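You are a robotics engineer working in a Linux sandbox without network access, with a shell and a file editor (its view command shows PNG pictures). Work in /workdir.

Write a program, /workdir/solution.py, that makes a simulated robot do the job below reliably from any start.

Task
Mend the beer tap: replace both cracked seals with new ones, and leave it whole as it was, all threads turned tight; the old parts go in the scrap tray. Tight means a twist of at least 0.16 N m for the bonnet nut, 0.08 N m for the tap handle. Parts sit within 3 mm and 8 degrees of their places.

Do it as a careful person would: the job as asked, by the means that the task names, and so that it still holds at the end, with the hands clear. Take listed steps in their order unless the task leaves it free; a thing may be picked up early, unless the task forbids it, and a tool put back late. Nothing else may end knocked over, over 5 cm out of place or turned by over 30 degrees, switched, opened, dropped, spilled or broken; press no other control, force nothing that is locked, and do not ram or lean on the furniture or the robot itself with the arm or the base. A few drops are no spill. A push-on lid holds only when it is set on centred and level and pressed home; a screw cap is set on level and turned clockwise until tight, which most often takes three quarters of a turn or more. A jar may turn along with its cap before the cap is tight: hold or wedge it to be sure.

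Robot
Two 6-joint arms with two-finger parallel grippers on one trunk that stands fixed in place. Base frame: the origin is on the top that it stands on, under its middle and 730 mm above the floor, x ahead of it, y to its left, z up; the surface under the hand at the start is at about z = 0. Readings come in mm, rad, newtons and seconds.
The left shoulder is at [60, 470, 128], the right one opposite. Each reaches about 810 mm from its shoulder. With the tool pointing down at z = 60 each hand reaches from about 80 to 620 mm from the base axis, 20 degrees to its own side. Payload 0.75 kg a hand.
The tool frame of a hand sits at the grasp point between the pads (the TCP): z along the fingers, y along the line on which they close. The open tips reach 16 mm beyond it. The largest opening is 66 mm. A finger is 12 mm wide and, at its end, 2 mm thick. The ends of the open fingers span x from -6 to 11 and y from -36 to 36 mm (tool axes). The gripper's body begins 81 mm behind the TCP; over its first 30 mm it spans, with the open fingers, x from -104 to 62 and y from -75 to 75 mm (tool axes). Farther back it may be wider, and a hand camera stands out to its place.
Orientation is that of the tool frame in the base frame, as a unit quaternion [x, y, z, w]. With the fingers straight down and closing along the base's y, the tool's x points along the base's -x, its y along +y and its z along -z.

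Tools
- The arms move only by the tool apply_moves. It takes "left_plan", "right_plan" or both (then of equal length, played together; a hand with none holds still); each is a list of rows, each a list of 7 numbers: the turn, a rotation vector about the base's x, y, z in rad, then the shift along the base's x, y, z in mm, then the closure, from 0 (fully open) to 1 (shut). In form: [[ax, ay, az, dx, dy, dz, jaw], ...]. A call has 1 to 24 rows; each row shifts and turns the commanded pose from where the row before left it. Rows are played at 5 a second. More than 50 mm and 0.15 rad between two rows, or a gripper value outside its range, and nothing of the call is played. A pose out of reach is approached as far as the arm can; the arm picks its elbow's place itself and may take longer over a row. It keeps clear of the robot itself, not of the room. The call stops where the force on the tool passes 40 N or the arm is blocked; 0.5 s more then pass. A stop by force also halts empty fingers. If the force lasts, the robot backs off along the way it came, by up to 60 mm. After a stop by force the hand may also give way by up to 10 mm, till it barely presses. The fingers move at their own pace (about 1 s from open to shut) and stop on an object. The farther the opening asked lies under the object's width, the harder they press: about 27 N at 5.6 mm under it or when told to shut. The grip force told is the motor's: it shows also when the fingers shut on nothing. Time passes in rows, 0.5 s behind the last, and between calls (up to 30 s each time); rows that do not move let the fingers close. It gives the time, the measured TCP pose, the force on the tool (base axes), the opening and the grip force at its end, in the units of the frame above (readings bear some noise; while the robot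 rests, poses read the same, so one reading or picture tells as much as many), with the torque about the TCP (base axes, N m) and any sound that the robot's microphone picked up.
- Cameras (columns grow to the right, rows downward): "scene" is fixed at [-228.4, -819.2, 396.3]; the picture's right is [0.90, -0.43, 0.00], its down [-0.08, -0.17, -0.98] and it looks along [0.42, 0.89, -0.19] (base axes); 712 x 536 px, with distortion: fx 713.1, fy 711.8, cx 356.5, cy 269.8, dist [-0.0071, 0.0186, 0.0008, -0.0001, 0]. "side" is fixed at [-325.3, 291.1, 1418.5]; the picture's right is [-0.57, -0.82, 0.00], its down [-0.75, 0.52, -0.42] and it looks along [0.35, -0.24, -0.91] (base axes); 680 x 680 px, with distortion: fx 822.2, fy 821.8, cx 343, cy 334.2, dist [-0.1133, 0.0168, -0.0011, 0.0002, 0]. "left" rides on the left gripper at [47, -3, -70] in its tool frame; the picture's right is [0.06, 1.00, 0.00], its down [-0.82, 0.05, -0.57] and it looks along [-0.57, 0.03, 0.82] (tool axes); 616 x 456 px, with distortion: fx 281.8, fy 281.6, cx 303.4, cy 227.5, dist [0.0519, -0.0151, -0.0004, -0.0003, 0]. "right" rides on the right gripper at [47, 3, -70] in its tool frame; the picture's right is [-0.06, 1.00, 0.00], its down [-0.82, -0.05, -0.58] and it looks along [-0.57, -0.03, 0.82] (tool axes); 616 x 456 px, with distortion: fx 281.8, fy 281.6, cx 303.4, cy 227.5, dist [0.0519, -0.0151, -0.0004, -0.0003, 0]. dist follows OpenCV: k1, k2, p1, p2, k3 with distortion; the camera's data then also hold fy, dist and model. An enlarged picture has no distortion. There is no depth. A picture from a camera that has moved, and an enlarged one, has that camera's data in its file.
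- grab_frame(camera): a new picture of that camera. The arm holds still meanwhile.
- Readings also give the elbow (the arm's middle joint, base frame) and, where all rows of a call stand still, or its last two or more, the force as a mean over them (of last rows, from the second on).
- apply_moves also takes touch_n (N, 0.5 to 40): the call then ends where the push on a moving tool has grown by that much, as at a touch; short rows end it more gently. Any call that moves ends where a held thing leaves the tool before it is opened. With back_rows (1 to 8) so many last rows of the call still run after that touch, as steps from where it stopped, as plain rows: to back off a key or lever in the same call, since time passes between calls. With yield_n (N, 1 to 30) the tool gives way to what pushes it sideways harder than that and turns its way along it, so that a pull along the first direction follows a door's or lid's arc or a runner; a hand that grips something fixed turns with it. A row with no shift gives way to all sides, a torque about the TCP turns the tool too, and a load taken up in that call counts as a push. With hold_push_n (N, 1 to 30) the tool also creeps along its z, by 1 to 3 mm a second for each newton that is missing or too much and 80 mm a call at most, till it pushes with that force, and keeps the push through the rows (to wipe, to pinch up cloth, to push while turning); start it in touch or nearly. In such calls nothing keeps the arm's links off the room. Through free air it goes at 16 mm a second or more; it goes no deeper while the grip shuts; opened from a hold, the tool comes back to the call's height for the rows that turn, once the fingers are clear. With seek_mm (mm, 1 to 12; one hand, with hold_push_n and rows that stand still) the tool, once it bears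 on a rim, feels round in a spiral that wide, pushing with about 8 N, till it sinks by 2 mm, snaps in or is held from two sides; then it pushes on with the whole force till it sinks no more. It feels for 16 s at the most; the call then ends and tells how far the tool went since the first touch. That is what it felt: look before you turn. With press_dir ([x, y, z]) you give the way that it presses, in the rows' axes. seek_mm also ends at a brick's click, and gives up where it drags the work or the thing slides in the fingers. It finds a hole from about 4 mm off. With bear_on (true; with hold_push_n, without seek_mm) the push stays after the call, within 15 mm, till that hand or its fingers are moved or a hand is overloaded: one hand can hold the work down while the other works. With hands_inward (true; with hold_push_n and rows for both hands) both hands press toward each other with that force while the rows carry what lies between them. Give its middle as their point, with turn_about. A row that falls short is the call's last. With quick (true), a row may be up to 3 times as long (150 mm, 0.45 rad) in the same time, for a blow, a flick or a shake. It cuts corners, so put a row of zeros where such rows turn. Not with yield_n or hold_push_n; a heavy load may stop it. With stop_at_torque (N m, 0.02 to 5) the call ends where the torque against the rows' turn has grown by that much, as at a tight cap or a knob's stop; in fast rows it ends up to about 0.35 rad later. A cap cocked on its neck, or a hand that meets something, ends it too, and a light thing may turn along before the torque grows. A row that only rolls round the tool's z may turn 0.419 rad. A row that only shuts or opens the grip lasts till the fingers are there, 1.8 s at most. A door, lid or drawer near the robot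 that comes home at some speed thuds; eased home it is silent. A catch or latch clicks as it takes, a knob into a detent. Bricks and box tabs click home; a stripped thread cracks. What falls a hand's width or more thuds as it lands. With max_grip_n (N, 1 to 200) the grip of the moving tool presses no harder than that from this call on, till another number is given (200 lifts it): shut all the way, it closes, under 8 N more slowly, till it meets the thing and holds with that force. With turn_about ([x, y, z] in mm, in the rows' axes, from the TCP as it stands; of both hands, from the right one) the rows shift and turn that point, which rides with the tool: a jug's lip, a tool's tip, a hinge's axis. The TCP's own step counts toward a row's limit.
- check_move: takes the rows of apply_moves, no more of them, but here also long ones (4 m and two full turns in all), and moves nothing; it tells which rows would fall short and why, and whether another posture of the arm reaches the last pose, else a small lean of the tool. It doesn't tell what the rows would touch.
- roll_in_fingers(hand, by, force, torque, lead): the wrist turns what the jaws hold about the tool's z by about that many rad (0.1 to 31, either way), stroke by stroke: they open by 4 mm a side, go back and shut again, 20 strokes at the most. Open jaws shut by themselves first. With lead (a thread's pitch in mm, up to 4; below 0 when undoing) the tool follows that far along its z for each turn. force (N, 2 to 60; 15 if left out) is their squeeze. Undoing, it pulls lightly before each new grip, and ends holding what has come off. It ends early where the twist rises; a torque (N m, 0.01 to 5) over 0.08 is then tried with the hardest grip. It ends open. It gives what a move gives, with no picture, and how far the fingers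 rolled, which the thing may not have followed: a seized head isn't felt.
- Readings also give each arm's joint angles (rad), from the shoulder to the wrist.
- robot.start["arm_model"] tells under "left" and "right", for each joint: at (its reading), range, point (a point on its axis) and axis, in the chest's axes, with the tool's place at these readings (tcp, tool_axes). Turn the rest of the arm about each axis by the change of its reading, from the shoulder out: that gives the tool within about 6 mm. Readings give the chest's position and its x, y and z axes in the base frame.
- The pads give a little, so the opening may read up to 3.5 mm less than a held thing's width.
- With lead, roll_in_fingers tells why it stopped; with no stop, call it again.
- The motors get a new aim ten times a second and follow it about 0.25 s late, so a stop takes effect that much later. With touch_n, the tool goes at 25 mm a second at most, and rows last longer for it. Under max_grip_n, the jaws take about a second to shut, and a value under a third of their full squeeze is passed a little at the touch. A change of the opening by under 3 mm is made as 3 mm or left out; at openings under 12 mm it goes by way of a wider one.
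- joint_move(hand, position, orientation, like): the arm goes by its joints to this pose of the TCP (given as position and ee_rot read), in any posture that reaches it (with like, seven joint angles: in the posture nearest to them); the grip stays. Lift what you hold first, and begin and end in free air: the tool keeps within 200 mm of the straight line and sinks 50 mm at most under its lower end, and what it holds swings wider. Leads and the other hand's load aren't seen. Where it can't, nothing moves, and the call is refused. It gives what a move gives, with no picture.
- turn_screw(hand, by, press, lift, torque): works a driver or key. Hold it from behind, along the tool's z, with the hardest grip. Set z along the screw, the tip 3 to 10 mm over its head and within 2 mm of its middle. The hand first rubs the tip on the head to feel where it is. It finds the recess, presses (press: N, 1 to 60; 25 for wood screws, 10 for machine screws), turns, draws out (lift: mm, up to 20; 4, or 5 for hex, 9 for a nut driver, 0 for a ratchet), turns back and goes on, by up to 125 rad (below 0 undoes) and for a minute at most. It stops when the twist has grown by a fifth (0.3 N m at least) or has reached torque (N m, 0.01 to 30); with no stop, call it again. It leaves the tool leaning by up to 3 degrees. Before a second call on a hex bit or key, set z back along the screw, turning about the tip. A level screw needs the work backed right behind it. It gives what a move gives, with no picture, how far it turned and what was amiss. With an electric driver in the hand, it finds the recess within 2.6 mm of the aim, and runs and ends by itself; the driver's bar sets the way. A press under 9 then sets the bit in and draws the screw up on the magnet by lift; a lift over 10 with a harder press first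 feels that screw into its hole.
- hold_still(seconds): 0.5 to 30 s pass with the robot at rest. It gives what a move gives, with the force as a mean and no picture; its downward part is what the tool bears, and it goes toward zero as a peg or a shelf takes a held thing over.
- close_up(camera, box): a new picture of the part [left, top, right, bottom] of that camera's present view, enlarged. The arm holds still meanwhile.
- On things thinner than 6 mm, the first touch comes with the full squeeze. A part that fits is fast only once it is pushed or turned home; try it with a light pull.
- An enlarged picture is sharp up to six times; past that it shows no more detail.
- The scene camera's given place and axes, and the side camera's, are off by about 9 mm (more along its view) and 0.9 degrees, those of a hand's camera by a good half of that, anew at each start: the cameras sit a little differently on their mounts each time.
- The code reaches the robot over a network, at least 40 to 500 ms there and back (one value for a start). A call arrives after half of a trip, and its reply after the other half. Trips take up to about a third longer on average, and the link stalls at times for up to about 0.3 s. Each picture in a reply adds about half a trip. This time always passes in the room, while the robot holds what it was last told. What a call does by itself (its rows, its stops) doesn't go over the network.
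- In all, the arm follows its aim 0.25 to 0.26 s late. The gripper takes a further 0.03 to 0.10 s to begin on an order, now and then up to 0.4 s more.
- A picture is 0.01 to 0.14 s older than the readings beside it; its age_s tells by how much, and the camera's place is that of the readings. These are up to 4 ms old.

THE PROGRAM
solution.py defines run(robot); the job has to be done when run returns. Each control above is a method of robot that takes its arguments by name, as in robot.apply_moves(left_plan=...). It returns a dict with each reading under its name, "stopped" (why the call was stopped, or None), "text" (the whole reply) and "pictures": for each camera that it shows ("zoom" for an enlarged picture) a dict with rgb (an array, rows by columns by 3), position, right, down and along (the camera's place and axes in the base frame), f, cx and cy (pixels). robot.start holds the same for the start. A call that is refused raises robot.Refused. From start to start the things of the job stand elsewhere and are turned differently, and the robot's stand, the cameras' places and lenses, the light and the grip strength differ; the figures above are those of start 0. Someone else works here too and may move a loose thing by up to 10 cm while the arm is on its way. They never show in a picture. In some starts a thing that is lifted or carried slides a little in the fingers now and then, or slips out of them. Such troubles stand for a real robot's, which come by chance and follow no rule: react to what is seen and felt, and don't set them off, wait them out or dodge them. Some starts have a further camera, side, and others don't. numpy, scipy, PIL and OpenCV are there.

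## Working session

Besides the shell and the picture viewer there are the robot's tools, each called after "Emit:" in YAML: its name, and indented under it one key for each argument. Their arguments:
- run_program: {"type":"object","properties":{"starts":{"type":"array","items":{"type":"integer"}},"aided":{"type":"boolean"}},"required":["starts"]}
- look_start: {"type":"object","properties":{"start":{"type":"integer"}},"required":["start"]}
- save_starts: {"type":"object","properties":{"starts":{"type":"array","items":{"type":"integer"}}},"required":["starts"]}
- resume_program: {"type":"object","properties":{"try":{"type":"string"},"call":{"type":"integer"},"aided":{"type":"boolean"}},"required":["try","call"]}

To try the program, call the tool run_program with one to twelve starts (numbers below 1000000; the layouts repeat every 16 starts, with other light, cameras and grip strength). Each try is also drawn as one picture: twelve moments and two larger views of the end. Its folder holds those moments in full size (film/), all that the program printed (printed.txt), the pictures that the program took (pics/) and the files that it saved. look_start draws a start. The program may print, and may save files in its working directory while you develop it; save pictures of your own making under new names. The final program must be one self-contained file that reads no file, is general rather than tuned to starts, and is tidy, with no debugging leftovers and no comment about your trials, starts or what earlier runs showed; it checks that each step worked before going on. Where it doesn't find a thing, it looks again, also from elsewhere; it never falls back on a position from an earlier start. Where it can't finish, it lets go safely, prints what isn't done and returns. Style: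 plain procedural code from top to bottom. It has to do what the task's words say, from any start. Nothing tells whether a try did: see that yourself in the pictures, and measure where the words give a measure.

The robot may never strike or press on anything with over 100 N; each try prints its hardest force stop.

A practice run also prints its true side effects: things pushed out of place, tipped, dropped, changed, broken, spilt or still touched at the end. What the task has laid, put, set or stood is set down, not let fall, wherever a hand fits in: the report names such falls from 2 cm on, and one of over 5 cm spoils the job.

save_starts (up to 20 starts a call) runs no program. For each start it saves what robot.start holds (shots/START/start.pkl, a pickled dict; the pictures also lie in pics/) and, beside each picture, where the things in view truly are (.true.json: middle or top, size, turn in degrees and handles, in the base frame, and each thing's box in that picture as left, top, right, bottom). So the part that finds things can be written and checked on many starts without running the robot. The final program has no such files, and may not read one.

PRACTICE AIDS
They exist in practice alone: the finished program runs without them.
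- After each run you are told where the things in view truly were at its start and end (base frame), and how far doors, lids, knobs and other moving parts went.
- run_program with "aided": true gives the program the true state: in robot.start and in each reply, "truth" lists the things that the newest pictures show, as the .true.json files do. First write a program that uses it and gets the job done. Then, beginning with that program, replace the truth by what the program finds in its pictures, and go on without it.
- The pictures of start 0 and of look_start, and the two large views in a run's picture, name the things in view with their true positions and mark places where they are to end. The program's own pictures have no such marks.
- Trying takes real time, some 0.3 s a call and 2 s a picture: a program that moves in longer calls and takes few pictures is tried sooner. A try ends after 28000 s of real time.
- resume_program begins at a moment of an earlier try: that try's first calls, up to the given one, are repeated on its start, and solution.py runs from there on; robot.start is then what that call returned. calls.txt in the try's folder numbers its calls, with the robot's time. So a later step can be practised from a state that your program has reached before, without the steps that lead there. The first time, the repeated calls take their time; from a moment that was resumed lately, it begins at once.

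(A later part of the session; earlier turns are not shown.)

Emit:
run_program:
  starts: [200,201,202,203,204,205,206,207,208,209,210,211]
  aided: false

```text
start 200: the program ran to its end; ended at 1140 s after 656 calls; force stops 0; side effects: none; picture: runs/090_start200/film.png
truly, at the start (base frame, mm): new seal middle [192.0, 105.0, 5.0], turned 74.0 degrees; tap lever middle [125.0, 0.0, 109.0], turned -90.0 degrees; new seal middle [110.0, 286.0, 11.0], turned -175.0 degrees; bonnet nut middle [125.0, 0.0, 103.0], turned -90.0 degrees; tap handle middle [125.0, 0.0, 175.0], turned -90.0 degrees; tap scrap top [284.0, -213.0, 4.0], turned -95.0 degrees; leaflet middle [351.0, 96.0, 133.0], turned -97.0 degrees; spares block middle [89.0, 218.0, 8.0], turned -84.0 degrees; scrap tray middle [284.0, -213.0, 13.0], turned -95.0 degrees
truly, at the end (base frame, mm): new seal middle [125.0, -1.0, 93.0], turned 161.0 degrees; tap lever middle [125.0, 0.0, 109.0], turned -90.0 degrees; new seal middle [125.0, -1.0, 113.0], turned -65.0 degrees; bonnet nut middle [125.0, 0.0, 103.0], turned 113.0 degrees; tap handle middle [125.0, 0.0, 175.0], turned 75.0 degrees; cracked seal middle [281.0, -192.0, 9.0], turned -3.0 degrees; cracked seal middle [281.0, -232.0, 9.0], turned -108.0 degrees; tap scrap top [284.0, -213.0, 4.0], turned -95.0 degrees; scrap tray middle [284.0, -213.0, 13.0], turned -95.0 degrees; spares block middle [88.0, 218.0, 8.0], turned -84.0 degrees; leaflet middle [356.0, 96.0, 133.0], turned -96.0 degrees
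Mishap: the lever isn't where it was.
The bonnet nut is tight, with a twist of 0.61 N m.
The tap handle is tight, with a twist of 0.35 N m.
The tap is mended.

start 201: the program ran to its end; ended at 957 s after 624 calls; force stops 0; side effects: none; picture: runs/090_start201/film.png
truly, at the start (base frame, mm): new seal middle [261.0, 200.0, 5.0], turned -57.0 degrees; tap lever middle [175.0, -50.0, 109.0], turned -90.0 degrees; new seal middle [258.0, -23.0, 13.0], turned 24.0 degrees; bonnet nut middle [175.0, -50.0, 103.0], turned -90.0 degrees; tap handle middle [175.0, -50.0, 175.0], turned -90.0 degrees; tap scrap top [217.0, -260.0, 4.0], turned -80.0 degrees; scrap tray middle [217.0, -260.0, 13.0], turned -80.0 degrees; leaflet middle [426.0, -15.0, 133.0], turned -84.0 degrees
truly, at the end (base frame, mm): new seal middle [175.0, -50.0, 113.0], turned 33.0 degrees; tap lever middle [175.0, -51.0, 109.0], turned -89.0 degrees; new seal middle [176.0, -50.0, 93.0], turned 171.0 degrees; bonnet nut middle [175.0, -50.0, 103.0], turned 110.0 degrees; tap handle middle [175.0, -51.0, 175.0], turned 80.0 degrees; cracked seal middle [217.0, -281.0, 9.0], turned -168.0 degrees; cracked seal middle [213.0, -250.0, 9.0], turned -97.0 degrees; tap scrap top [214.0, -263.0, 4.0], turned -81.0 degrees; scrap tray middle [214.0, -263.0, 13.0], turned -81.0 degrees; spares block middle [120.0, 61.0, 8.0], turned -115.0 degrees; leaflet middle [426.0, -15.0, 133.0], turned -84.0 degrees
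The bonnet nut is tight, with a twist of 0.38 N m.
The tap handle is tight, with a twist of 0.48 N m.
The tap is mended.

start 202: the program ran to its end; ended at 1373 s after 716 calls; force stops 0; side effects: none; picture: runs/090_start202/film.png
truly, at the start (base frame, mm): new seal middle [354.0, 111.0, 11.0], turned 109.0 degrees; tap lever middle [275.0, 50.0, 109.0], turned -90.0 degrees; new seal middle [145.0, 49.0, 5.0], turned -161.0 degrees; bonnet nut middle [275.0, 50.0, 103.0], turned -90.0 degrees; tap handle middle [275.0, 50.0, 175.0], turned -90.0 degrees; tap scrap top [275.0, -164.0, 4.0], turned -58.0 degrees; scrap tray middle [275.0, -164.0, 13.0], turned -58.0 degrees; spares block middle [238.0, 242.0, 8.0], turned -58.0 degrees; leaflet middle [542.0, 112.0, 133.0], turned -93.0 degrees
truly, at the end (base frame, mm): new seal middle [275.0, 50.0, 113.0], turned 60.0 degrees; tap lever middle [275.0, 50.0, 109.0], turned -91.0 degrees; new seal middle [274.0, 50.0, 93.0], turned -180.0 degrees; bonnet nut middle [275.0, 50.0, 103.0], turned 115.0 degrees; tap handle middle [275.0, 50.0, 175.0], turned 67.0 degrees; cracked seal middle [289.0, -180.0, 9.0], turned -47.0 degrees; cracked seal middle [270.0, -144.0, 9.0], turned -31.0 degrees; tap scrap top [275.0, -164.0, 4.0], turned -58.0 degrees; spares block middle [238.0, 242.0, 8.0], turned -58.0 degrees; scrap tray middle [275.0, -164.0, 13.0], turned -58.0 degrees; leaflet middle [542.0, 112.0, 133.0], turned -93.0 degrees; narrow segment middle [208.0, -747.0, 13.0], turned -79.0 degrees; narrow segment middle [313.0, -743.0, 13.0], turned -98.0 degrees
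Mishap: the upper new seal can't be lined up with the tap.
The bonnet nut is tight, with a twist of 0.43 N m.
The tap handle is tight, with a twist of 0.36 N m.
The tap is mended.

start 203: the program ran to its end; ended at 1109 s after 668 calls; force stops 0; side effects: none; picture: runs/090_start203/film.png
truly, at the start (base frame, mm): new seal middle [213.0, 148.0, 5.0], turned 74.0 degrees; tap lever middle [175.0, 50.0, 109.0], turned -90.0 degrees; new seal middle [285.0, 82.0, 5.0], turned -149.0 degrees; bonnet nut middle [175.0, 50.0, 103.0], turned -90.0 degrees; tap handle middle [175.0, 50.0, 175.0], turned -90.0 degrees; tap scrap top [136.0, -222.0, 4.0], turned -96.0 degrees; leaflet middle [418.0, 45.0, 133.0], turned -90.0 degrees; spares block middle [108.0, 143.0, 8.0], turned -126.0 degrees; narrow segment middle [213.0, -743.0, 13.0], turned -98.0 degrees; scrap tray middle [136.0, -222.0, 13.0], turned -96.0 degrees
truly, at the end (base frame, mm): new seal middle [175.0, 50.0, 113.0], turned 40.0 degrees; tap lever middle [175.0, 51.0, 109.0], turned -90.0 degrees; new seal middle [174.0, 50.0, 93.0], turned 68.0 degrees; bonnet nut middle [175.0, 50.0, 103.0], turned 115.0 degrees; tap handle middle [175.0, 51.0, 175.0], turned 62.0 degrees; cracked seal middle [117.0, -242.0, 9.0], turned -62.0 degrees; tap scrap top [136.0, -222.0, 4.0], turned -96.0 degrees; scrap tray middle [136.0, -222.0, 13.0], turned -96.0 degrees; spares block middle [108.0, 143.0, 8.0], turned -126.0 degrees; leaflet middle [419.0, 44.0, 133.0], turned -90.0 degrees; narrow segment middle [213.0, -743.0, 13.0], turned -98.0 degrees; narrow segment middle [108.0, -747.0, 13.0], turned -79.0 degrees
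Mishap: the right hand doesn't get where it is sent.
The bonnet nut is tight, with a twist of 0.34 N m.
The tap handle is tight, with a twist of 0.45 N m.
The tap is mended.

start 204: the program ran to its end; ended at 1006 s after 615 calls; force stops 0; side effects: none; picture: runs/090_start204/film.png
truly, at the start (base frame, mm): new seal middle [159.0, 337.0, 5.0], turned -180.0 degrees; tap lever middle [175.0, 50.0, 109.0], turned -90.0 degrees; new seal middle [111.0, 164.0, 5.0], turned 109.0 degrees; bonnet nut middle [175.0, 50.0, 103.0], turned -90.0 degrees; tap handle middle [175.0, 50.0, 175.0], turned -90.0 degrees; tap scrap top [187.0, -197.0, 4.0], turned -84.0 degrees; spares block middle [237.0, 268.0, 8.0], turned -106.0 degrees; leaflet middle [421.0, 92.0, 133.0], turned -97.0 degrees; narrow segment middle [213.0, -743.0, 13.0], turned -98.0 degrees; scrap tray middle [187.0, -197.0, 13.0], turned -84.0 degrees
truly, at the end (base frame, mm): new seal middle [174.0, 50.0, 113.0], turned -87.0 degrees; tap lever middle [174.0, 50.0, 109.0], turned -93.0 degrees; new seal middle [175.0, 50.0, 93.0], turned 113.0 degrees; bonnet nut middle [175.0, 50.0, 103.0], turned 111.0 degrees; tap handle middle [174.0, 51.0, 175.0], turned 69.0 degrees; cracked seal middle [177.0, -220.0, 9.0], turned -152.0 degrees; cracked seal middle [190.0, -173.0, 9.0], turned -163.0 degrees; tap scrap top [187.0, -197.0, 4.0], turned -84.0 degrees; spares block middle [237.0, 268.0, 8.0], turned -106.0 degrees; scrap tray middle [187.0, -197.0, 13.0], turned -84.0 degrees; leaflet middle [421.0, 92.0, 133.0], turned -97.0 degrees; narrow segment middle [108.0, -747.0, 13.0], turned -79.0 degrees
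The bonnet nut is tight, with a twist of 0.42 N m.
The tap handle is tight, with a twist of 0.36 N m.
The tap is mended.

start 205: the program ran to its end; ended at 1170 s after 662 calls; force stops 0; side effects: none; picture: runs/090_start205/film.png
truly, at the start (base frame, mm): new seal middle [186.0, 164.0, 5.0], turned -20.0 degrees; tap lever middle [275.0, 50.0, 109.0], turned -90.0 degrees; new seal middle [345.0, 120.0, 9.0], turned -162.0 degrees; bonnet nut middle [275.0, 50.0, 103.0], turned -90.0 degrees; tap handle middle [275.0, 50.0, 175.0], turned -90.0 degrees; tap scrap top [302.0, -168.0, 4.0], turned -119.0 degrees; scrap tray middle [302.0, -168.0, 13.0], turned -119.0 degrees; spares block middle [333.0, 279.0, 8.0], turned -77.0 degrees; leaflet middle [543.0, 39.0, 133.0], turned -80.0 degrees
truly, at the end (base frame, mm): new seal middle [275.0, 51.0, 93.0], turned -22.0 degrees; tap lever middle [275.0, 50.0, 109.0], turned -92.0 degrees; new seal middle [275.0, 50.0, 113.0], turned 114.0 degrees; bonnet nut middle [275.0, 50.0, 103.0], turned 111.0 degrees; tap handle middle [275.0, 50.0, 175.0], turned 74.0 degrees; cracked seal middle [276.0, -176.0, 9.0], turned -163.0 degrees; cracked seal middle [313.0, -151.0, 9.0], turned -1.0 degrees; tap scrap top [302.0, -168.0, 4.0], turned -119.0 degrees; spares block middle [333.0, 279.0, 8.0], turned -77.0 degrees; scrap tray middle [302.0, -168.0, 13.0], turned -119.0 degrees; narrow segment middle [208.0, -747.0, 13.0], turned -79.0 degrees; narrow segment middle [313.0, -743.0, 13.0], turned -98.0 degrees
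The bonnet nut is tight, with a twist of 0.68 N m.
The tap handle is tight, with a twist of 0.29 N m.
The tap is mended.

start 206: the program ran to its end; ended at 1084 s after 682 calls; force stops 0; side effects: none; picture: runs/090_start206/film.png
truly, at the start (base frame, mm): new seal middle [255.0, 259.0, 5.0], turned -88.0 degrees; tap lever middle [175.0, -50.0, 109.0], turned -90.0 degrees; new seal middle [227.0, 92.0, 5.0], turned -49.0 degrees; bonnet nut middle [175.0, -50.0, 103.0], turned -90.0 degrees; tap handle middle [175.0, -50.0, 175.0], turned -90.0 degrees; tap scrap top [193.0, -288.0, 4.0], turned -109.0 degrees; leaflet middle [399.0, -127.0, 133.0], turned -88.0 degrees; scrap tray middle [193.0, -288.0, 13.0], turned -109.0 degrees; spares block middle [116.0, 138.0, 8.0], turned -86.0 degrees
truly, at the end (base frame, mm): new seal middle [175.0, -50.0, 113.0], turned -14.0 degrees; tap lever middle [175.0, -50.0, 109.0], turned -89.0 degrees; new seal middle [175.0, -50.0, 93.0], turned 35.0 degrees; bonnet nut middle [175.0, -50.0, 103.0], turned 127.0 degrees; tap handle middle [175.0, -51.0, 175.0], turned 72.0 degrees; cracked seal middle [186.0, -307.0, 9.0], turned -31.0 degrees; cracked seal middle [197.0, -269.0, 9.0], turned -85.0 degrees; tap scrap top [193.0, -288.0, 4.0], turned -109.0 degrees; scrap tray middle [193.0, -288.0, 13.0], turned -109.0 degrees; leaflet middle [399.0, -127.0, 133.0], turned -88.0 degrees; spares block middle [116.0, 138.0, 8.0], turned -86.0 degrees
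Mishap: the upper new seal isn't where it was.
The bonnet nut is tight, with a twist of 0.36 N m.
The tap handle is tight, with a twist of 0.37 N m.
The tap is mended.

start 207: the program ran to its end; ended at 2133 s after 1220 calls; force stops 0; side effects: none; picture: runs/090_start207/film.png
truly, at the start (base frame, mm): new seal middle [218.0, 147.0, 5.0], turned 113.0 degrees; tap lever middle [175.0, 50.0, 109.0], turned -90.0 degrees; new seal middle [136.0, 98.0, 11.0], turned -112.0 degrees; bonnet nut middle [175.0, 50.0, 103.0], turned -90.0 degrees; tap handle middle [175.0, 50.0, 175.0], turned -90.0 degrees; tap scrap top [201.0, -168.0, 4.0], turned -80.0 degrees; leaflet middle [452.0, 132.0, 133.0], turned -82.0 degrees; spares block middle [247.0, 243.0, 8.0], turned -81.0 degrees; narrow segment middle [213.0, -743.0, 13.0], turned -98.0 degrees
truly, at the end (base frame, mm): new seal middle [175.0, 48.0, 95.0], turned 112.0 degrees; tap lever middle [177.0, -53.0, 10.0], turned -60.0 degrees; new seal middle [184.0, -48.0, 12.0], turned -57.0 degrees; bonnet nut middle [162.0, 168.0, 20.0], turned 3.0 degrees; tap handle middle [142.0, 258.0, 35.0], turned -8.0 degrees; cracked seal middle [201.0, -196.0, 9.0], turned -149.0 degrees; cracked seal middle [193.0, -152.0, 9.0], turned 6.0 degrees; tap scrap top [201.0, -168.0, 4.0], turned -80.0 degrees; scrap tray middle [201.0, -168.0, 13.0], turned -80.0 degrees; spares block middle [247.0, 243.0, 8.0], turned -81.0 degrees; leaflet middle [452.0, 132.0, 133.0], turned -82.0 degrees
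Mishap: the bonnet nut has swivelled in the fingers.
Mishap: the bonnet nut has swivelled in the fingers.
Mishap: there is no way to get at the upper new seal.
Mishap: the right hand can't get at the upper new seal.
Mishap: there is no way to get at the upper new seal.
Mishap: there is no way to get at the upper new seal.
Stopped: there is no way to get at the upper new seal. Not done: screw the bonnet nut tight, screw the tap handle tight, stand the tap handle upright.

start 208: the program ran to its end; ended at 1049 s after 621 calls; force stops 0; side effects: none; picture: runs/090_start208/film.png
truly, at the start (base frame, mm): new seal middle [105.0, 112.0, 5.0], turned 77.0 degrees; tap lever middle [125.0, -50.0, 109.0], turned -90.0 degrees; new seal middle [159.0, -115.0, 11.0], turned -80.0 degrees; bonnet nut middle [125.0, -50.0, 103.0], turned -90.0 degrees; tap handle middle [125.0, -50.0, 175.0], turned -90.0 degrees; tap scrap top [77.0, -318.0, 4.0], turned -82.0 degrees; scrap tray middle [77.0, -318.0, 13.0], turned -82.0 degrees; leaflet middle [359.0, 35.0, 133.0], turned -89.0 degrees
truly, at the end (base frame, mm): new seal middle [125.0, -51.0, 93.0], turned 156.0 degrees; tap lever middle [125.0, -51.0, 109.0], turned -90.0 degrees; new seal middle [126.0, -50.0, 113.0], turned -158.0 degrees; bonnet nut middle [125.0, -50.0, 103.0], turned 137.0 degrees; tap handle middle [125.0, -51.0, 175.0], turned 71.0 degrees; cracked seal middle [76.0, -343.0, 9.0], turned 1.0 degrees; cracked seal middle [71.0, -300.0, 9.0], turned -72.0 degrees; tap scrap top [77.0, -318.0, 4.0], turned -82.0 degrees; scrap tray middle [77.0, -318.0, 13.0], turned -82.0 degrees; spares block middle [196.0, 199.0, 8.0], turned -78.0 degrees; leaflet middle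 [359.0, 35.0, 133.0], turned -89.0 degrees
The bonnet nut is tight, with a twist of 0.72 N m.
The tap handle is tight, with a twist of 0.38 N m.
The tap is mended.

start 209: the program ran to its end; ended at 1086 s after 670 calls; force stops 0; side effects: none; picture: runs/090_start209/film.png
truly, at the start (base frame, mm): new seal middle [215.0, 105.0, 5.0], turned 67.0 degrees; tap lever middle [125.0, 0.0, 109.0], turned -90.0 degrees; new seal middle [203.0, -21.0, 13.0], turned -179.0 degrees; bonnet nut middle [125.0, 0.0, 103.0], turned -90.0 degrees; tap handle middle [125.0, 0.0, 175.0], turned -90.0 degrees; tap scrap top [190.0, -241.0, 4.0], turned -59.0 degrees; leaflet middle [411.0, 43.0, 133.0], turned -89.0 degrees; spares block middle [201.0, 243.0, 8.0], turned -68.0 degrees; scrap tray middle [190.0, -241.0, 13.0], turned -59.0 degrees
truly, at the end (base frame, mm): new seal middle [125.0, -1.0, 93.0], turned 156.0 degrees; tap lever middle [125.0, 0.0, 109.0], turned -90.0 degrees; new seal middle [125.0, 0.0, 113.0], turned 172.0 degrees; bonnet nut middle [125.0, 0.0, 103.0], turned 91.0 degrees; tap handle middle [125.0, 0.0, 175.0], turned 65.0 degrees; cracked seal middle [209.0, -251.0, 9.0], turned -89.0 degrees; cracked seal middle [177.0, -225.0, 9.0], turned -86.0 degrees; tap scrap top [190.0, -241.0, 4.0], turned -59.0 degrees; scrap tray middle [190.0, -241.0, 13.0], turned -59.0 degrees; spares block middle [201.0, 243.0, 8.0], turned -68.0 degrees; leaflet middle [415.0, 44.0, 133.0], turned -88.0 degrees
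The bonnet nut is tight, with a twist of 0.64 N m.
The tap handle is tight, with a twist of 0.41 N m.
The tap is mended.

start 210: the program ran to its end; ended at 1015 s after 615 calls; force stops 0; side effects: none; picture: runs/090_start210/film.png
truly, at the start (base frame, mm): new seal middle [190.0, -140.0, 5.0], turned 76.0 degrees; tap lever middle [175.0, -50.0, 109.0], turned -90.0 degrees; new seal middle [192.0, 269.0, 5.0], turned -61.0 degrees; bonnet nut middle [175.0, -50.0, 103.0], turned -90.0 degrees; tap handle middle [175.0, -50.0, 175.0], turned -90.0 degrees; tap scrap top [149.0, -290.0, 4.0], turned -84.0 degrees; leaflet middle [439.0, -93.0, 133.0], turned -94.0 degrees; scrap tray middle [149.0, -290.0, 13.0], turned -84.0 degrees
truly, at the end (base frame, mm): new seal middle [176.0, -50.0, 93.0], turned 0.0 degrees; tap lever middle [175.0, -51.0, 109.0], turned -89.0 degrees; new seal middle [175.0, -50.0, 113.0], turned 18.0 degrees; bonnet nut middle [175.0, -50.0, 103.0], turned 125.0 degrees; tap handle middle [175.0, -52.0, 175.0], turned 80.0 degrees; cracked seal middle [147.0, -272.0, 9.0], turned -100.0 degrees; tap scrap top [149.0, -290.0, 4.0], turned -84.0 degrees; scrap tray middle [149.0, -290.0, 13.0], turned -84.0 degrees; spares block middle [193.0, 100.0, 8.0], turned -55.0 degrees; leaflet middle [439.0, -93.0, 133.0], turned -94.0 degrees
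The bonnet nut is tight, with a twist of 0.71 N m.
The tap handle is tight, with a twist of 0.23 N m.
The tap is mended.

start 211: the program ran to its end; ended at 1215 s after 711 calls; force stops 0; side effects: none; picture: runs/090_start211/film.png
truly, at the start (base frame, mm): new seal middle [317.0, 185.0, 5.0], turned 43.0 degrees; tap lever middle [175.0, 0.0, 109.0], turned -90.0 degrees; new seal middle [81.0, 6.0, 5.0], turned -64.0 degrees; bonnet nut middle [175.0, 0.0, 103.0], turned -90.0 degrees; tap handle middle [175.0, 0.0, 175.0], turned -90.0 degrees; tap scrap top [175.0, -274.0, 4.0], turned -107.0 degrees; leaflet middle [469.0, 99.0, 133.0], turned -90.0 degrees; spares block middle [215.0, 199.0, 8.0], turned -106.0 degrees; scrap tray middle [175.0, -274.0, 13.0], turned -107.0 degrees
truly, at the end (base frame, mm): new seal middle [174.0, 0.0, 93.0], turned 124.0 degrees; new seal middle [174.0, 0.0, 113.0], turned -87.0 degrees; bonnet nut middle [175.0, 0.0, 103.0], turned 100.0 degrees; tap handle middle [175.0, 0.0, 175.0], turned 61.0 degrees; cracked seal middle [169.0, -298.0, 9.0], turned -60.0 degrees; cracked seal middle [184.0, -258.0, 9.0], turned -74.0 degrees; tap scrap top [175.0, -274.0, 4.0], turned -107.0 degrees; scrap tray middle [175.0, -274.0, 13.0], turned -107.0 degrees; spares block middle [215.0, 199.0, 8.0], turned -106.0 degrees; leaflet middle [469.0, 99.0, 133.0], turned -90.0 degrees
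Mishap: the left hand can't get at the upper new seal.
The bonnet nut is tight, with a twist of 0.52 N m.
The tap handle is tight, with a twist of 0.44 N m.
The tap is mended.
```

```bash
cd /workdir; ls runs/090_start203/film | tr '\n' ' '; ls runs/090_start203/pics | wc -l; ls runs/090_start203/pics | head -8; head -5 runs/090_start203/calls.txt | cut -c1-250
```

```text
00_0s.png 01_37s.png 02_98s.png 03_139s.png 04_197s.png 05_275s.png 06_384s.png 07_525s.png 08_727s.png 09_850s.png 10_996s.png 11_1109s.png 190
000_left.json
000_left.png
000_right.json
000_right.png
000_scene.json
000_scene.png
000_side.json
000_side.png
1 1.6 s joint_move
2 3.0 s joint_move
3 6.1 s apply_moves
4 7.2 s hold_still
5 7.3 s close_up
```

View /workdir/runs/090_start207/film.png

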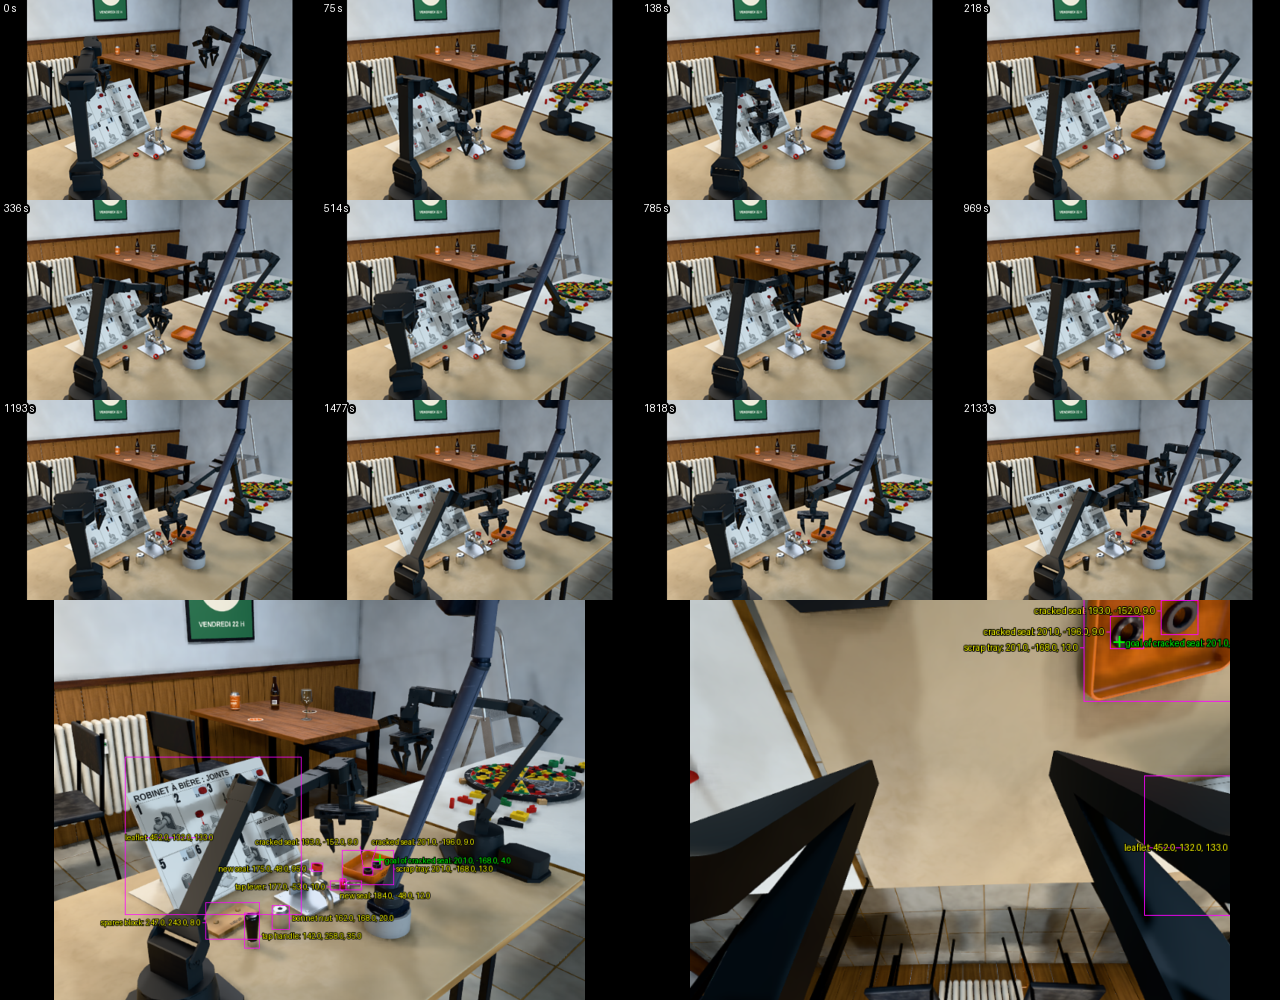

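```bash
cd /workdir && ls runs/090_start207/pics/*.png | sed 's/.*\///' | tr '\n' ' ' | cut -c1-2500; echo; grep -n close_up runs/090_start207/calls.txt | awk '{print $1,$2}' | sed 's/.*://' | tr '\n' ';' | cut -c1-2600
```

```text
000_left.png 000_right.png 000_scene.png 000_side.png 006_zoom.png 008_zoom.png 012_zoom.png 015_zoom.png 019_zoom.png 024_zoom.png 027_zoom.png 030_zoom.png 034_zoom.png 037_zoom.png 044_zoom.png 049_zoom.png 053_zoom.png 056_zoom.png 060_zoom.png 063_zoom.png 069_zoom.png 072_zoom.png 076_zoom.png 079_zoom.png 086_zoom.png 090_zoom.png 093_zoom.png 100_zoom.png 1013_zoom.png 1018_zoom.png 1021_zoom.png 1026_zoom.png 102_zoom.png 1045_zoom.png 1049_zoom.png 1054_zoom.png 1077_zoom.png 1081_zoom.png 1084_zoom.png 1089_zoom.png 1104_zoom.png 1110_zoom.png 1113_zoom.png 1118_zoom.png 1130_zoom.png 1137_zoom.png 1142_zoom.png 1147_zoom.png 1164_zoom.png 1170_zoom.png 1173_zoom.png 1176_zoom.png 1182_zoom.png 1195_zoom.png 1200_zoom.png 1203_zoom.png 1208_zoom.png 1222_zoom.png 1228_zoom.png 1231_zoom.png 1236_zoom.png 1250_zoom.png 1254_zoom.png 1259_zoom.png 1282_zoom.png 156_zoom.png 162_zoom.png 173_zoom.png 177_zoom.png 179_zoom.png 186_zoom.png 188_zoom.png 243_zoom.png 247_zoom.png 258_zoom.png 264_zoom.png 268_zoom.png 270_zoom.png 275_zoom.png 278_zoom.png 290_zoom.png 294_zoom.png 303_zoom.png 307_zoom.png 313_zoom.png 315_zoom.png 320_zoom.png 322_zoom.png 329_zoom.png 334_zoom.png 338_zoom.png 340_zoom.png 346_zoom.png 348_zoom.png 364_zoom.png 367_zoom.png 378_zoom.png 383_zoom.png 388_zoom.png 393_zoom.png 405_zoom.png 409_zoom.png 411_zoom.png 427_zoom.png 429_zoom.png 434_zoom.png 440_zoom.png 442_zoom.png 448_zoom.png 450_zoom.png 452_zoom.png 477_zoom.png 479_zoom.png 483_zoom.png 486_zoom.png 491_zoom.png 501_zoom.png 505_zoom.png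 507_zoom.png 534_zoom.png 536_zoom.png 540_zoom.png 546_zoom.png 555_zoom.png 560_zoom.png 562_zoom.png 575_zoom.png 581_zoom.png 583_zoom.png 586_zoom.png 591_zoom.png 601_zoom.png 605_zoom.png 607_zoom.png 612_zoom.png 617_zoom.png 623_zoom.png 627_zoom.png 629_zoom.png 649_zoom.png 654_zoom.png 656_zoom.png 659_zoom.png 664_zoom.png 675_zoom.png 679_zoom.png 681_zoom.png 686_zoom.png 688_zoom.png 693_zoom.png 695_zoom.png 698_zoom.png 702_zoom.png 705_zoom.png 708_zoom.png 712_zoom.png 715_zoom.png 718_zoom.png 721_zoom.png 725_zoom.png 730_zoom.png 732_zoom.png 737_zoom.png 753_zoom.png 755_zoom.png 759_zoom.png 765_zoom.png 780_zoom.png 784_zoom.png 789_zoom.png 800_zoom.png 802_zoom.png 807_zoom.png 812_zoom.png 827_zoom.png 831_zoom.png 833_zoom.png 838_zoom.png 849_zoom.png 857_zoom.png 861_zoom.png 864_zoom.png 869_zoom.png 888_zoom.png 894_zoom.png 898_zoom.png 901_zoom.png 906_zoom.png 917_zoom.png 923_z

5 7.3;7 9.0;10 12.6;13 16.3;16 20.0;20 27.5;22 29.2;25 32.9;28 36.6;31 40.2;36 76.4;40 83.8;43 88.6;46 92.2;49 95.9;52 99.6;56 107.3;59 111.0;62 114.7;65 118.3;70 138.0;74 144.4;76 146.1;82 155.4;84 157.1;131 239.9;136 250.3;146 262.6;150 269.2;152 270.9;158 279.3;160 280.9;210 362.9;214 370.1;224 382.4;229 392.6;233 402.1;235 404.7;240 410.6;242 413.3;254 432.5;257 439.4;266 450.2;270 455.6;275 468.6;277 471.4;282 477.7;284 480.6;290 489.1;295 498.7;299 506.7;301 508.2;306 514.4;308 515.9;323 542.9;326 547.9;337 563.8;341 573.0;346 585.8;351 591.8;362 608.3;366 617.2;368 622.0;383 644.9;385 646.5;390 656.6;396 665.7;398 667.3;403 680.2;405 681.8;407 684.3;431 719.3;433 722.2;437 729.8;440 736.2;445 742.1;454 753.2;458 762.0;460 764.2;486 798.8;488 800.5;492 807.0;498 815.5;506 828.8;511 840.4;513 842.0;526 868.3;531 877.3;533 878.9;536 882.5;541 893.6;551 906.0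;555 912.1;557 915.4;561 921.8;566 927.8;572 936.2;576 944.9;578 946.5;597 985.5;602 994.5;604 996.0;607 999.6;612 1010.9;622 1023.3;626 1032.0;628 1036.3;633 1046.7;635 1051.0;640 1061.4;642 1065.4;645 1070.6;648 1074.3;651 1078.0;654 1081.7;658 1089.5;661 1093.1;664 1096.8;667 1100.5;671 1120.3;675 1132.7;677 1134.4;682 1140.0;698 1169.0;700 1170.6;704 1181.9;710 1190.0;724 1211.5;728 1223.0;733 1228.7;744 1245.6;746 1247.3;750 1258.6;755 1264.3;770 1288.0;774 1299.5;776 1301.1;781 1306.8;792 1323.0;799 1338.2;803 1349.6;806 1356.5;811 1362.1;830 1393.5;835 1411.0;839 1423.4;842 1430.6;847 1436.3;858 1452.9;864 1474.1;867 1477.9;873 1486.0;885 1513.2;890 1530.6;893 1534.5;898 1540.2;910 1556.7;915 1570.6;917 1574.3;924 1591.7;929 1603.3;932 1610.2;937 1615.8;951 1639.5;956 1657.2;959 1661.1;964 1666.8;983 1700.0;987 1710.7;992 1716.4;1014 1755.3;1018 1767.0;1021 1774.2;1026 1779.8;1041 1802.5;1046 1819.3;1049 1823.4;1054 1829.0;1066 1845.2;1073 1860.7;1078 1872.2;1083 1877.8;1100 1906.7;1105 1922.8;1108 1926.6;1111 1933.4;1117 1941.6;1130 1963.5;1135 1981.5;1138 1985.3;1143 1990.9;1157 2013.0;1162 2030.2;1165 2037.5;1170 2043.2;1184 2064.0;1188 2074.2;1193 2079.9;1216 2124.9;
```

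```bash
cd /workdir && cat > pm.py <<'E'
import sys,cv2,numpy as np,glob,re
run=sys.argv[1]; a,b=int(sys.argv[2]),int(sys.argv[3]); W=int(sys.argv[4]) if len(sys.argv)>4 else 400
fs=sorted((int(re.findall(r'(\d+)_zoom',f)[0]),f) for f in glob.glob(f'runs/{run}/pics/*_zoom.png'))
ims=[]
for n,f in fs:
    if a<=n<=b:
        im=cv2.resize(cv2.imread(f),(W,W*3//4),interpolation=cv2.INTER_AREA); cv2.putText(im,str(n),(4,20),0,.7,(0,255,255),2); ims.append(im)
c=1600//W
while len(ims)%c: ims.append(ims[0]*0)
cv2.imwrite('tmp/m.png',np.vstack([np.hstack(ims[i:i+c]) for i in range(0,len(ims),c)]))
E
python pm.py 090_start207 601 695 400; sed -n 560,640p runs/090_start207/calls.txt | awk '{printf "%s:%s:%s ",$1,$2,substr($4,1,2)}'
```

```text
560:921.6:ho 561:921.8:cl 562:923.1:ap 563:924.2:ap 564:926.4:ap 565:927.6:ho 566:927.8:cl 567:930.2:ap 568:931.7:ap 569:932.8:ap 570:934.8:ap 571:936.0:ho 572:936.2:cl 573:940.9:ap 574:943.6:ap 575:944.7:ho 576:944.9:cl 577:946.3:ho 578:946.5:cl 579:949.5:ap 580:952.0:ap 581:954.7:ap 582:957.1:ap 583:958.2:ap 584:959.3:ap 585:963.3:ap 586:964.3:ap 587:968.2:ap 588:969.2:ap 589:970.3:ap 590:971.4:ap 591:972.5:ap 592:973.5:ap 593:977.4:ap 594:981.3:ap 595:984.1:ap 596:985.3:ho 597:985.5:cl 598:987.6:ap 599:990.3:ap 600:993.2:ap 601:994.3:ho 602:994.5:cl 603:995.9:ho 604:996.0:cl 605:998.3:ap 606:999.5:ho 607:999.6:cl 608:1004.6:ap 609:1007.1:ap 610:1009.6:ap 611:1010.7:ho 612:1010.9:cl 613:1013.6:ap 614:1014.7:ap 615:1015.8:ap 616:1016.9:ap 617:1017.9:ap 618:1019.0:ap 619:1020.3:ap 620:1021.9:ap 621:1023.1:ho 622:1023.3:cl 623:1027.5:ap 624:1030.7:ap 625:1031.8:ho 626:1032.0:cl 627:1036.1:ho 628:1036.3:cl 629:1038.0:ap 630:1041.3:ap 631:1045.3:ap 632:1046.5:ho 633:1046.7:cl 634:1050.8:ho 635:1051.0:cl 636:1052.4:ap 637:1056.4:ap 638:1060.1:ap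 639:1061.3:ho 640:1061.4:cl 
```

View /workdir/tmp/m.png

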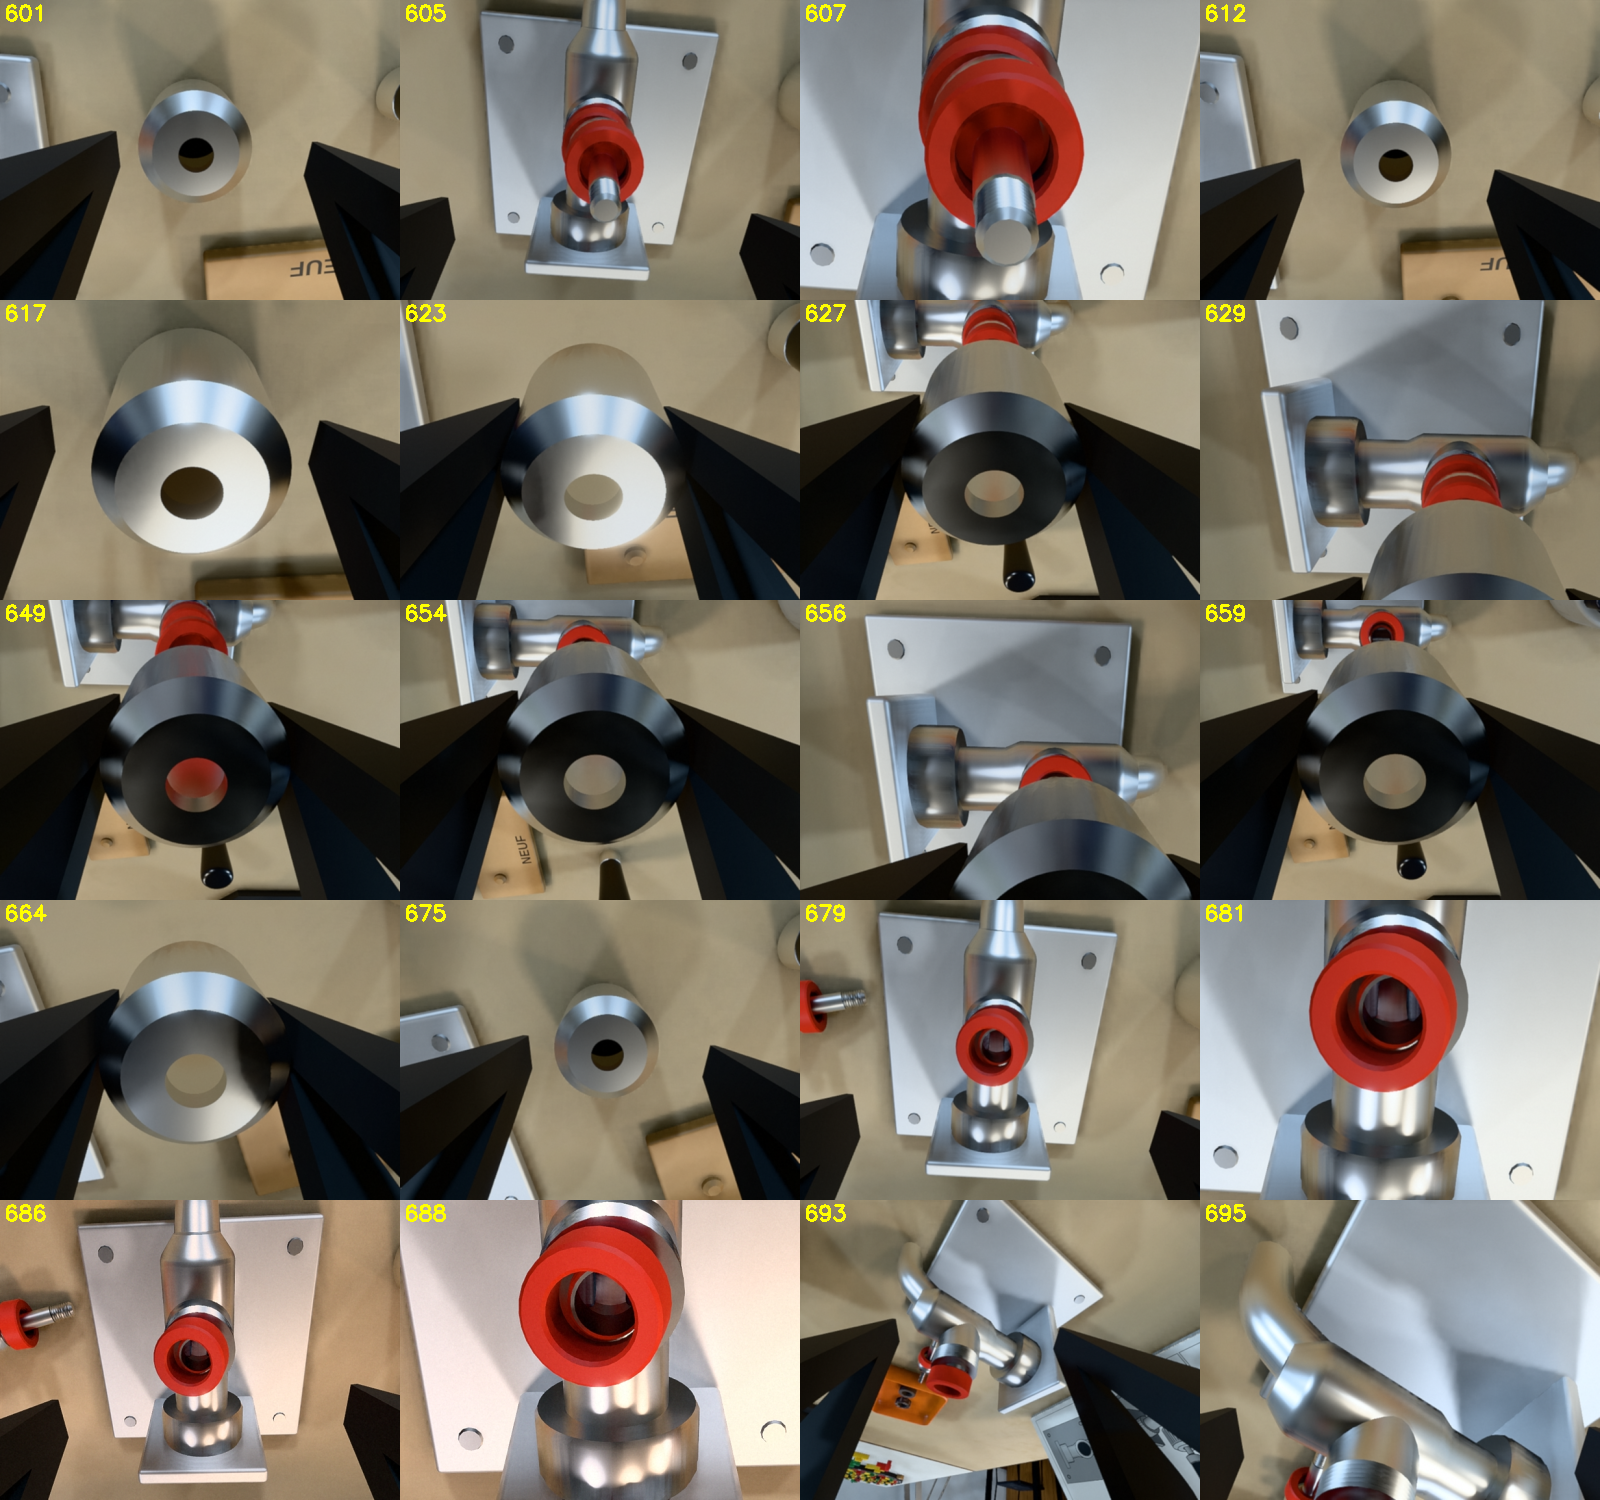

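```bash
cd /workdir && sed -n 1,135p src/b_things.py; cat tmp/st.py
```

```text
# ---------------------------------------------------------------- the things and their edges
ANY, GREY, SHINY, DARK, RED = range(5)
NO = None
NECK_TOP = 88.5
NOWHERE = frame(-2000 * Z)


def line(a, b, out, kind, n):
    """Edge samples as rows: point, tangent, direction away from the thing, kind."""
    a, b = np.array(a, float), np.array(b, float)
    t = (np.arange(n)[:, None] + 0.5) / n
    return np.hstack([a + t * (b - a), np.tile([*unit(b - a), *out, kind], (n, 1))])


def circle(centre, radius, kind, n, sign=1):
    a = (np.arange(n) + 0.5) * 2 * np.pi / n
    radial = np.column_stack([np.cos(a), np.sin(a), 0 * a])
    return np.column_stack([centre + radius * radial, np.cross(Z, radial), sign * radial, np.full(n, kind)])


def rectangle(x0, x1, y, z, kind, step):
    nx, ny = int((x1 - x0) / step) + 2, int(2 * y / step) + 2
    return np.vstack([line((x0, -y, z), (x1, -y, z), -Y, kind, nx), line((x0, y, z), (x1, y, z), Y, kind, nx),
                      line((x0, -y, z), (x0, y, z), -X, kind, ny), line((x1, -y, z), (x1, y, z), X, kind, ny)])


def carry_edges(T, edges):
    return np.hstack([carry(T, edges[:, :3]), edges[:, 3:6] @ T[:3, :3].T, edges[:, 6:9] @ T[:3, :3].T, edges[:, 9:]])


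def lathe_edges(profile, eye):
    """Rims and outlines of a turned shape. Profile rows, outside up and inside down: radius, height, kind of rim, kind of outline."""
    rows = [np.zeros((0, 10))]
    top = max(range(len(profile)), key=lambda i: profile[i][1])
    for i, (r, z, rim, outline) in enumerate(profile):
        if rim is not None:
            rows.append(circle(z * Z, r, rim, int(16 + 2.5 * r), 1 if i <= top else -1))
        if outline is not None:
            r2, z2 = profile[i + 1][:2]
            spread = np.arccos(np.clip((r + (r2 - r) / (z2 - z) * (eye[2] - z)) / norm(eye[:2]), -1, 1))
            for a in np.arctan2(eye[1], eye[0]) + np.array([-spread, spread]) if spread else ():
                radial = np.array([np.cos(a), np.sin(a), 0])
                rows.append(line(r * radial + z * Z, r2 * radial + z2 * Z, radial, outline, int(1 + abs(z2 - z) / 2)))
    return np.vstack(rows)


def in_lathe(profile, points):
    r, z = norm(points[..., :2]), points[..., 2]
    inside = np.zeros(r.shape, bool)
    for a, b in zip(profile, profile[1:] + profile[:1]):
        if a[1] != b[1]:
            inside ^= ((a[1] > z) != (b[1] > z)) & (r < a[0] + (z - a[1]) * (b[0] - a[0]) / (b[1] - a[1]))
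    return inside


def box_distance(box, points):
    beyond = np.maximum(box[0] - points, points - box[1])
    return norm(np.maximum(beyond, 0)) + np.minimum(beyond.max(-1), 0)


def corners(box):
    return np.array([[x, y, z] for x in box[:, 0] for y in box[:, 1] for z in box[:, 2]])


class Thing(SimpleNamespace):
    """A record that equals only itself."""
    __eq__, __ne__ = object.__eq__, object.__ne__


def make(name, pose, lathes=(), blocks=(), lines=np.zeros((0, 10)), **facts):
    """A thing of turned shapes (profile, pose), blocks (lowest and highest corner) and further edges."""
    blocks = [np.array(block, float) for block in blocks]
    bounds = list(blocks)
    for profile, T in lathes:
        r, z = np.array([row[:2] for row in profile]).T
        ends = carry(T, corners(np.array([[-r.max(), -r.max(), z.min()], [r.max(), r.max(), z.max()]])))
        bounds.append(np.array([ends.min(0), ends.max(0)]))
    return Thing(name=name, pose=pose, lathes=lathes, blocks=blocks, lines=lines, bounds=bounds, **facts)


def make_tap(pose):
    """Plate, bracket and body. Its frame: on the table under the neck, x toward the bracket."""
    body = [(0, -55, NO, NO), (19.75, -55, NO, NO), (19.75, -53, NO, ANY), (19.75, -37, NO, NO), (12.4, -37, NO, ANY), (12.4, -20, NO, NO),
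            (14.9, -14, NO, ANY), (14.9, 25.8, NO, ANY), (8.9, 34, NO, NO), (0, 34, NO, NO)]
    neck = [(0, 55, NO, NO), (13.5, 55, NO, NO), (13.5, 70, NO, ANY), (13.5, NECK_TOP, ANY, NO), (7.2, NECK_TOP, NO, NO), (7.2, 92.5, NO, NO),
            (6.2, 92.5, ANY, NO), (6.2, 70, NO, NO), (0, 70, NO, NO)]
    screws = [circle(np.array([x, y, 7.7]), 3.8, ANY, 12) for x in (-22, 71.8) for y in (-46.9, 46.9)]
    return make("tap", pose, [(body, frame(54 * Z, rot(-np.pi / 2 * Y))), (neck, frame())],
                [[(-35, -59, 0), (85, 59, 5.5)], [(56.4, -28.6, 0), (62.6, 28.6, 82.8)], [(-66, -9, 15), (-38, 9, 64)]],
                np.vstack([rectangle(-35.5, 85.2, 59.8, 6.2, GREY, 4), rectangle(55.9, 63.1, 29.1, 83.3, ANY, 2.5), *screws]))


def make_part(name, profile, askew=None, least_share=0.55, **facts):
    """A turned part, its frame at the middle of the face it rests on. On the tap that face is seat mm above the table.

    It is gripped hold mm above that face, where it is width wide, by the point pad of the tool.
    Loose, it may lie at any of its tilts; on the tap it may stand askew. It counts as seen where least_share of its edges are found.
    """
    return make(name, NOWHERE, [(profile, frame())], soft=facts["looks"] == RED, askew=askew, least_share=least_share, **facts)


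def make_handle():
    dome = [(7.7 + 6.7 * np.cos(a), 62.6 + 6.7 * np.sin(a), NO, DARK) for a in np.radians([-5, 2, 8, 14, *range(18, 56, 2), 64, 74])]
    profile = [(0, 0, NO, NO), (10.45, 0, ANY, ANY), (10.45, 11.4, ANY, NO), (9.83, 11.41, NO, DARK), *dome, (7.6, 69.3, NO, NO), (0, 69.3, NO, NO)]
    return make_part("tap handle", profile, looks=DARK, tilts=(0, 1.5), seat=140.7, hold=57, pad=(0, 0, 0), width=27.5,
                     thread=5.5, tight=0.08, askew=frame(1.5 * X, rot(0.04 * Y)), least_share=0.48)


def make_nut():
    profile = [(18.88, 0, ANY, ANY), (18.88, 34.4, ANY, NO), (13.84, 39.4, ANY, NO), (5.62, 39.4, ANY, NO), (5.62, 0, NO, NO)]
    return make_part("bonnet nut", profile, looks=SHINY, tilts=(0, np.pi / 2, np.pi), seat=84.1, hold=27, pad=(0, 0, 0), width=37.8,
                     thread=4.6, tight=0.16)


def make_lever():
    profile = [(0, -27, NO, NO), (2.4, -27, NO, NO), (2.4, 0, NO, NO), (9.9, 0, SHINY, NO), (11.5, 2.7, SHINY, SHINY), (11.5, 7.3, SHINY, NO),
               (9.9, 10, ANY, NO), (7, 10, NO, NO), (7, 14, NO, NO), (4, 18.3, NO, ANY), (4, 48.8, NO, NO), (2.9, 50, ANY, NO), (0, 50, NO, NO)]
    return make_part("lever", profile, looks=SHINY, tilts=(1.35, 1.75), seat=NECK_TOP + 10, hold=40, pad=(1.5, 0, 0), width=8)


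def make_seal(name, kind, seat):
    bore = RED if kind == RED else NO
    profile = [(12.4, 0.6, kind, kind), (12.4, 9.4, kind, NO), (11.8, 10, NO, NO), (8.8, 10, NO, NO), (8.0, 9.4, bore, NO), (8.0, 0.6, bore, NO)]
    perched_on_spigot = frame([1.5, 0, 2.6], rot(0.23 * Y)) if seat == NECK_TOP else None
    return make_part(name, profile, looks=kind, tilts=(0, 0.55, np.pi / 2), seat=seat, hold=4.5, pad=(2.9, 0, 15), width=25,
                     askew=perched_on_spigot, least_share=0.35)


def make_tray():
    walls = [[(-65, -50, 0), (-62, 50, 25)], [(62, -50, 0), (65, 50, 25)], [(-65, -50, 0), (65, -47, 25)], [(-65, 47, 0), (65, 50, 25)]]
    return make("scrap tray", NOWHERE, blocks=[[(-65, -50, 0), (65, 50, 0.5)]] + walls)


def make_block():
    return make("spares block", NOWHERE, blocks=[[(-60, -33, 0), (60, 33, 15)], [(-38, -8, 0), (38, 8, 28)]])
import glob,re,numpy as np
for f in sorted(glob.glob('runs/07[1-9]_start*/notes.txt')+glob.glob('runs/08[37]_start*/notes.txt')):
    step=None; S={}
    for l in open(f):
        m=re.match(r'\d+ == (\d+)',l)
        if m: step=int(m[1])
        if step in (8,9,10,11):
            d=S.setdefault(step,dict(sw=[],desc=0,catch=[],last=None))
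            if 'in hand' in l: d['sw'].append(abs(float(l.split('[')[-1].split()[1])))
            m=re.search(r'down (\S+) \[(\S+) (\S+) (\S+)\] (\S+)',l)
            if m:
                h,a,load=float(m[1]),float(m[4]),float(m[5])
                if h in (31,34,44,11) and load==0: d['desc']+=1
                if a>4.5 and load>=3: d['catch'].append(round(a))
    print(f[5:17],' | '.join('%d: n%d sw%.0f %s'%(k,d['desc'],max(d['sw'],default=0),d['catch'][:6] or '') for k,d in S.items()))
```

```bash
cd /workdir && python pm.py 090_start207 555 600 400
```

```text
(no output)
```

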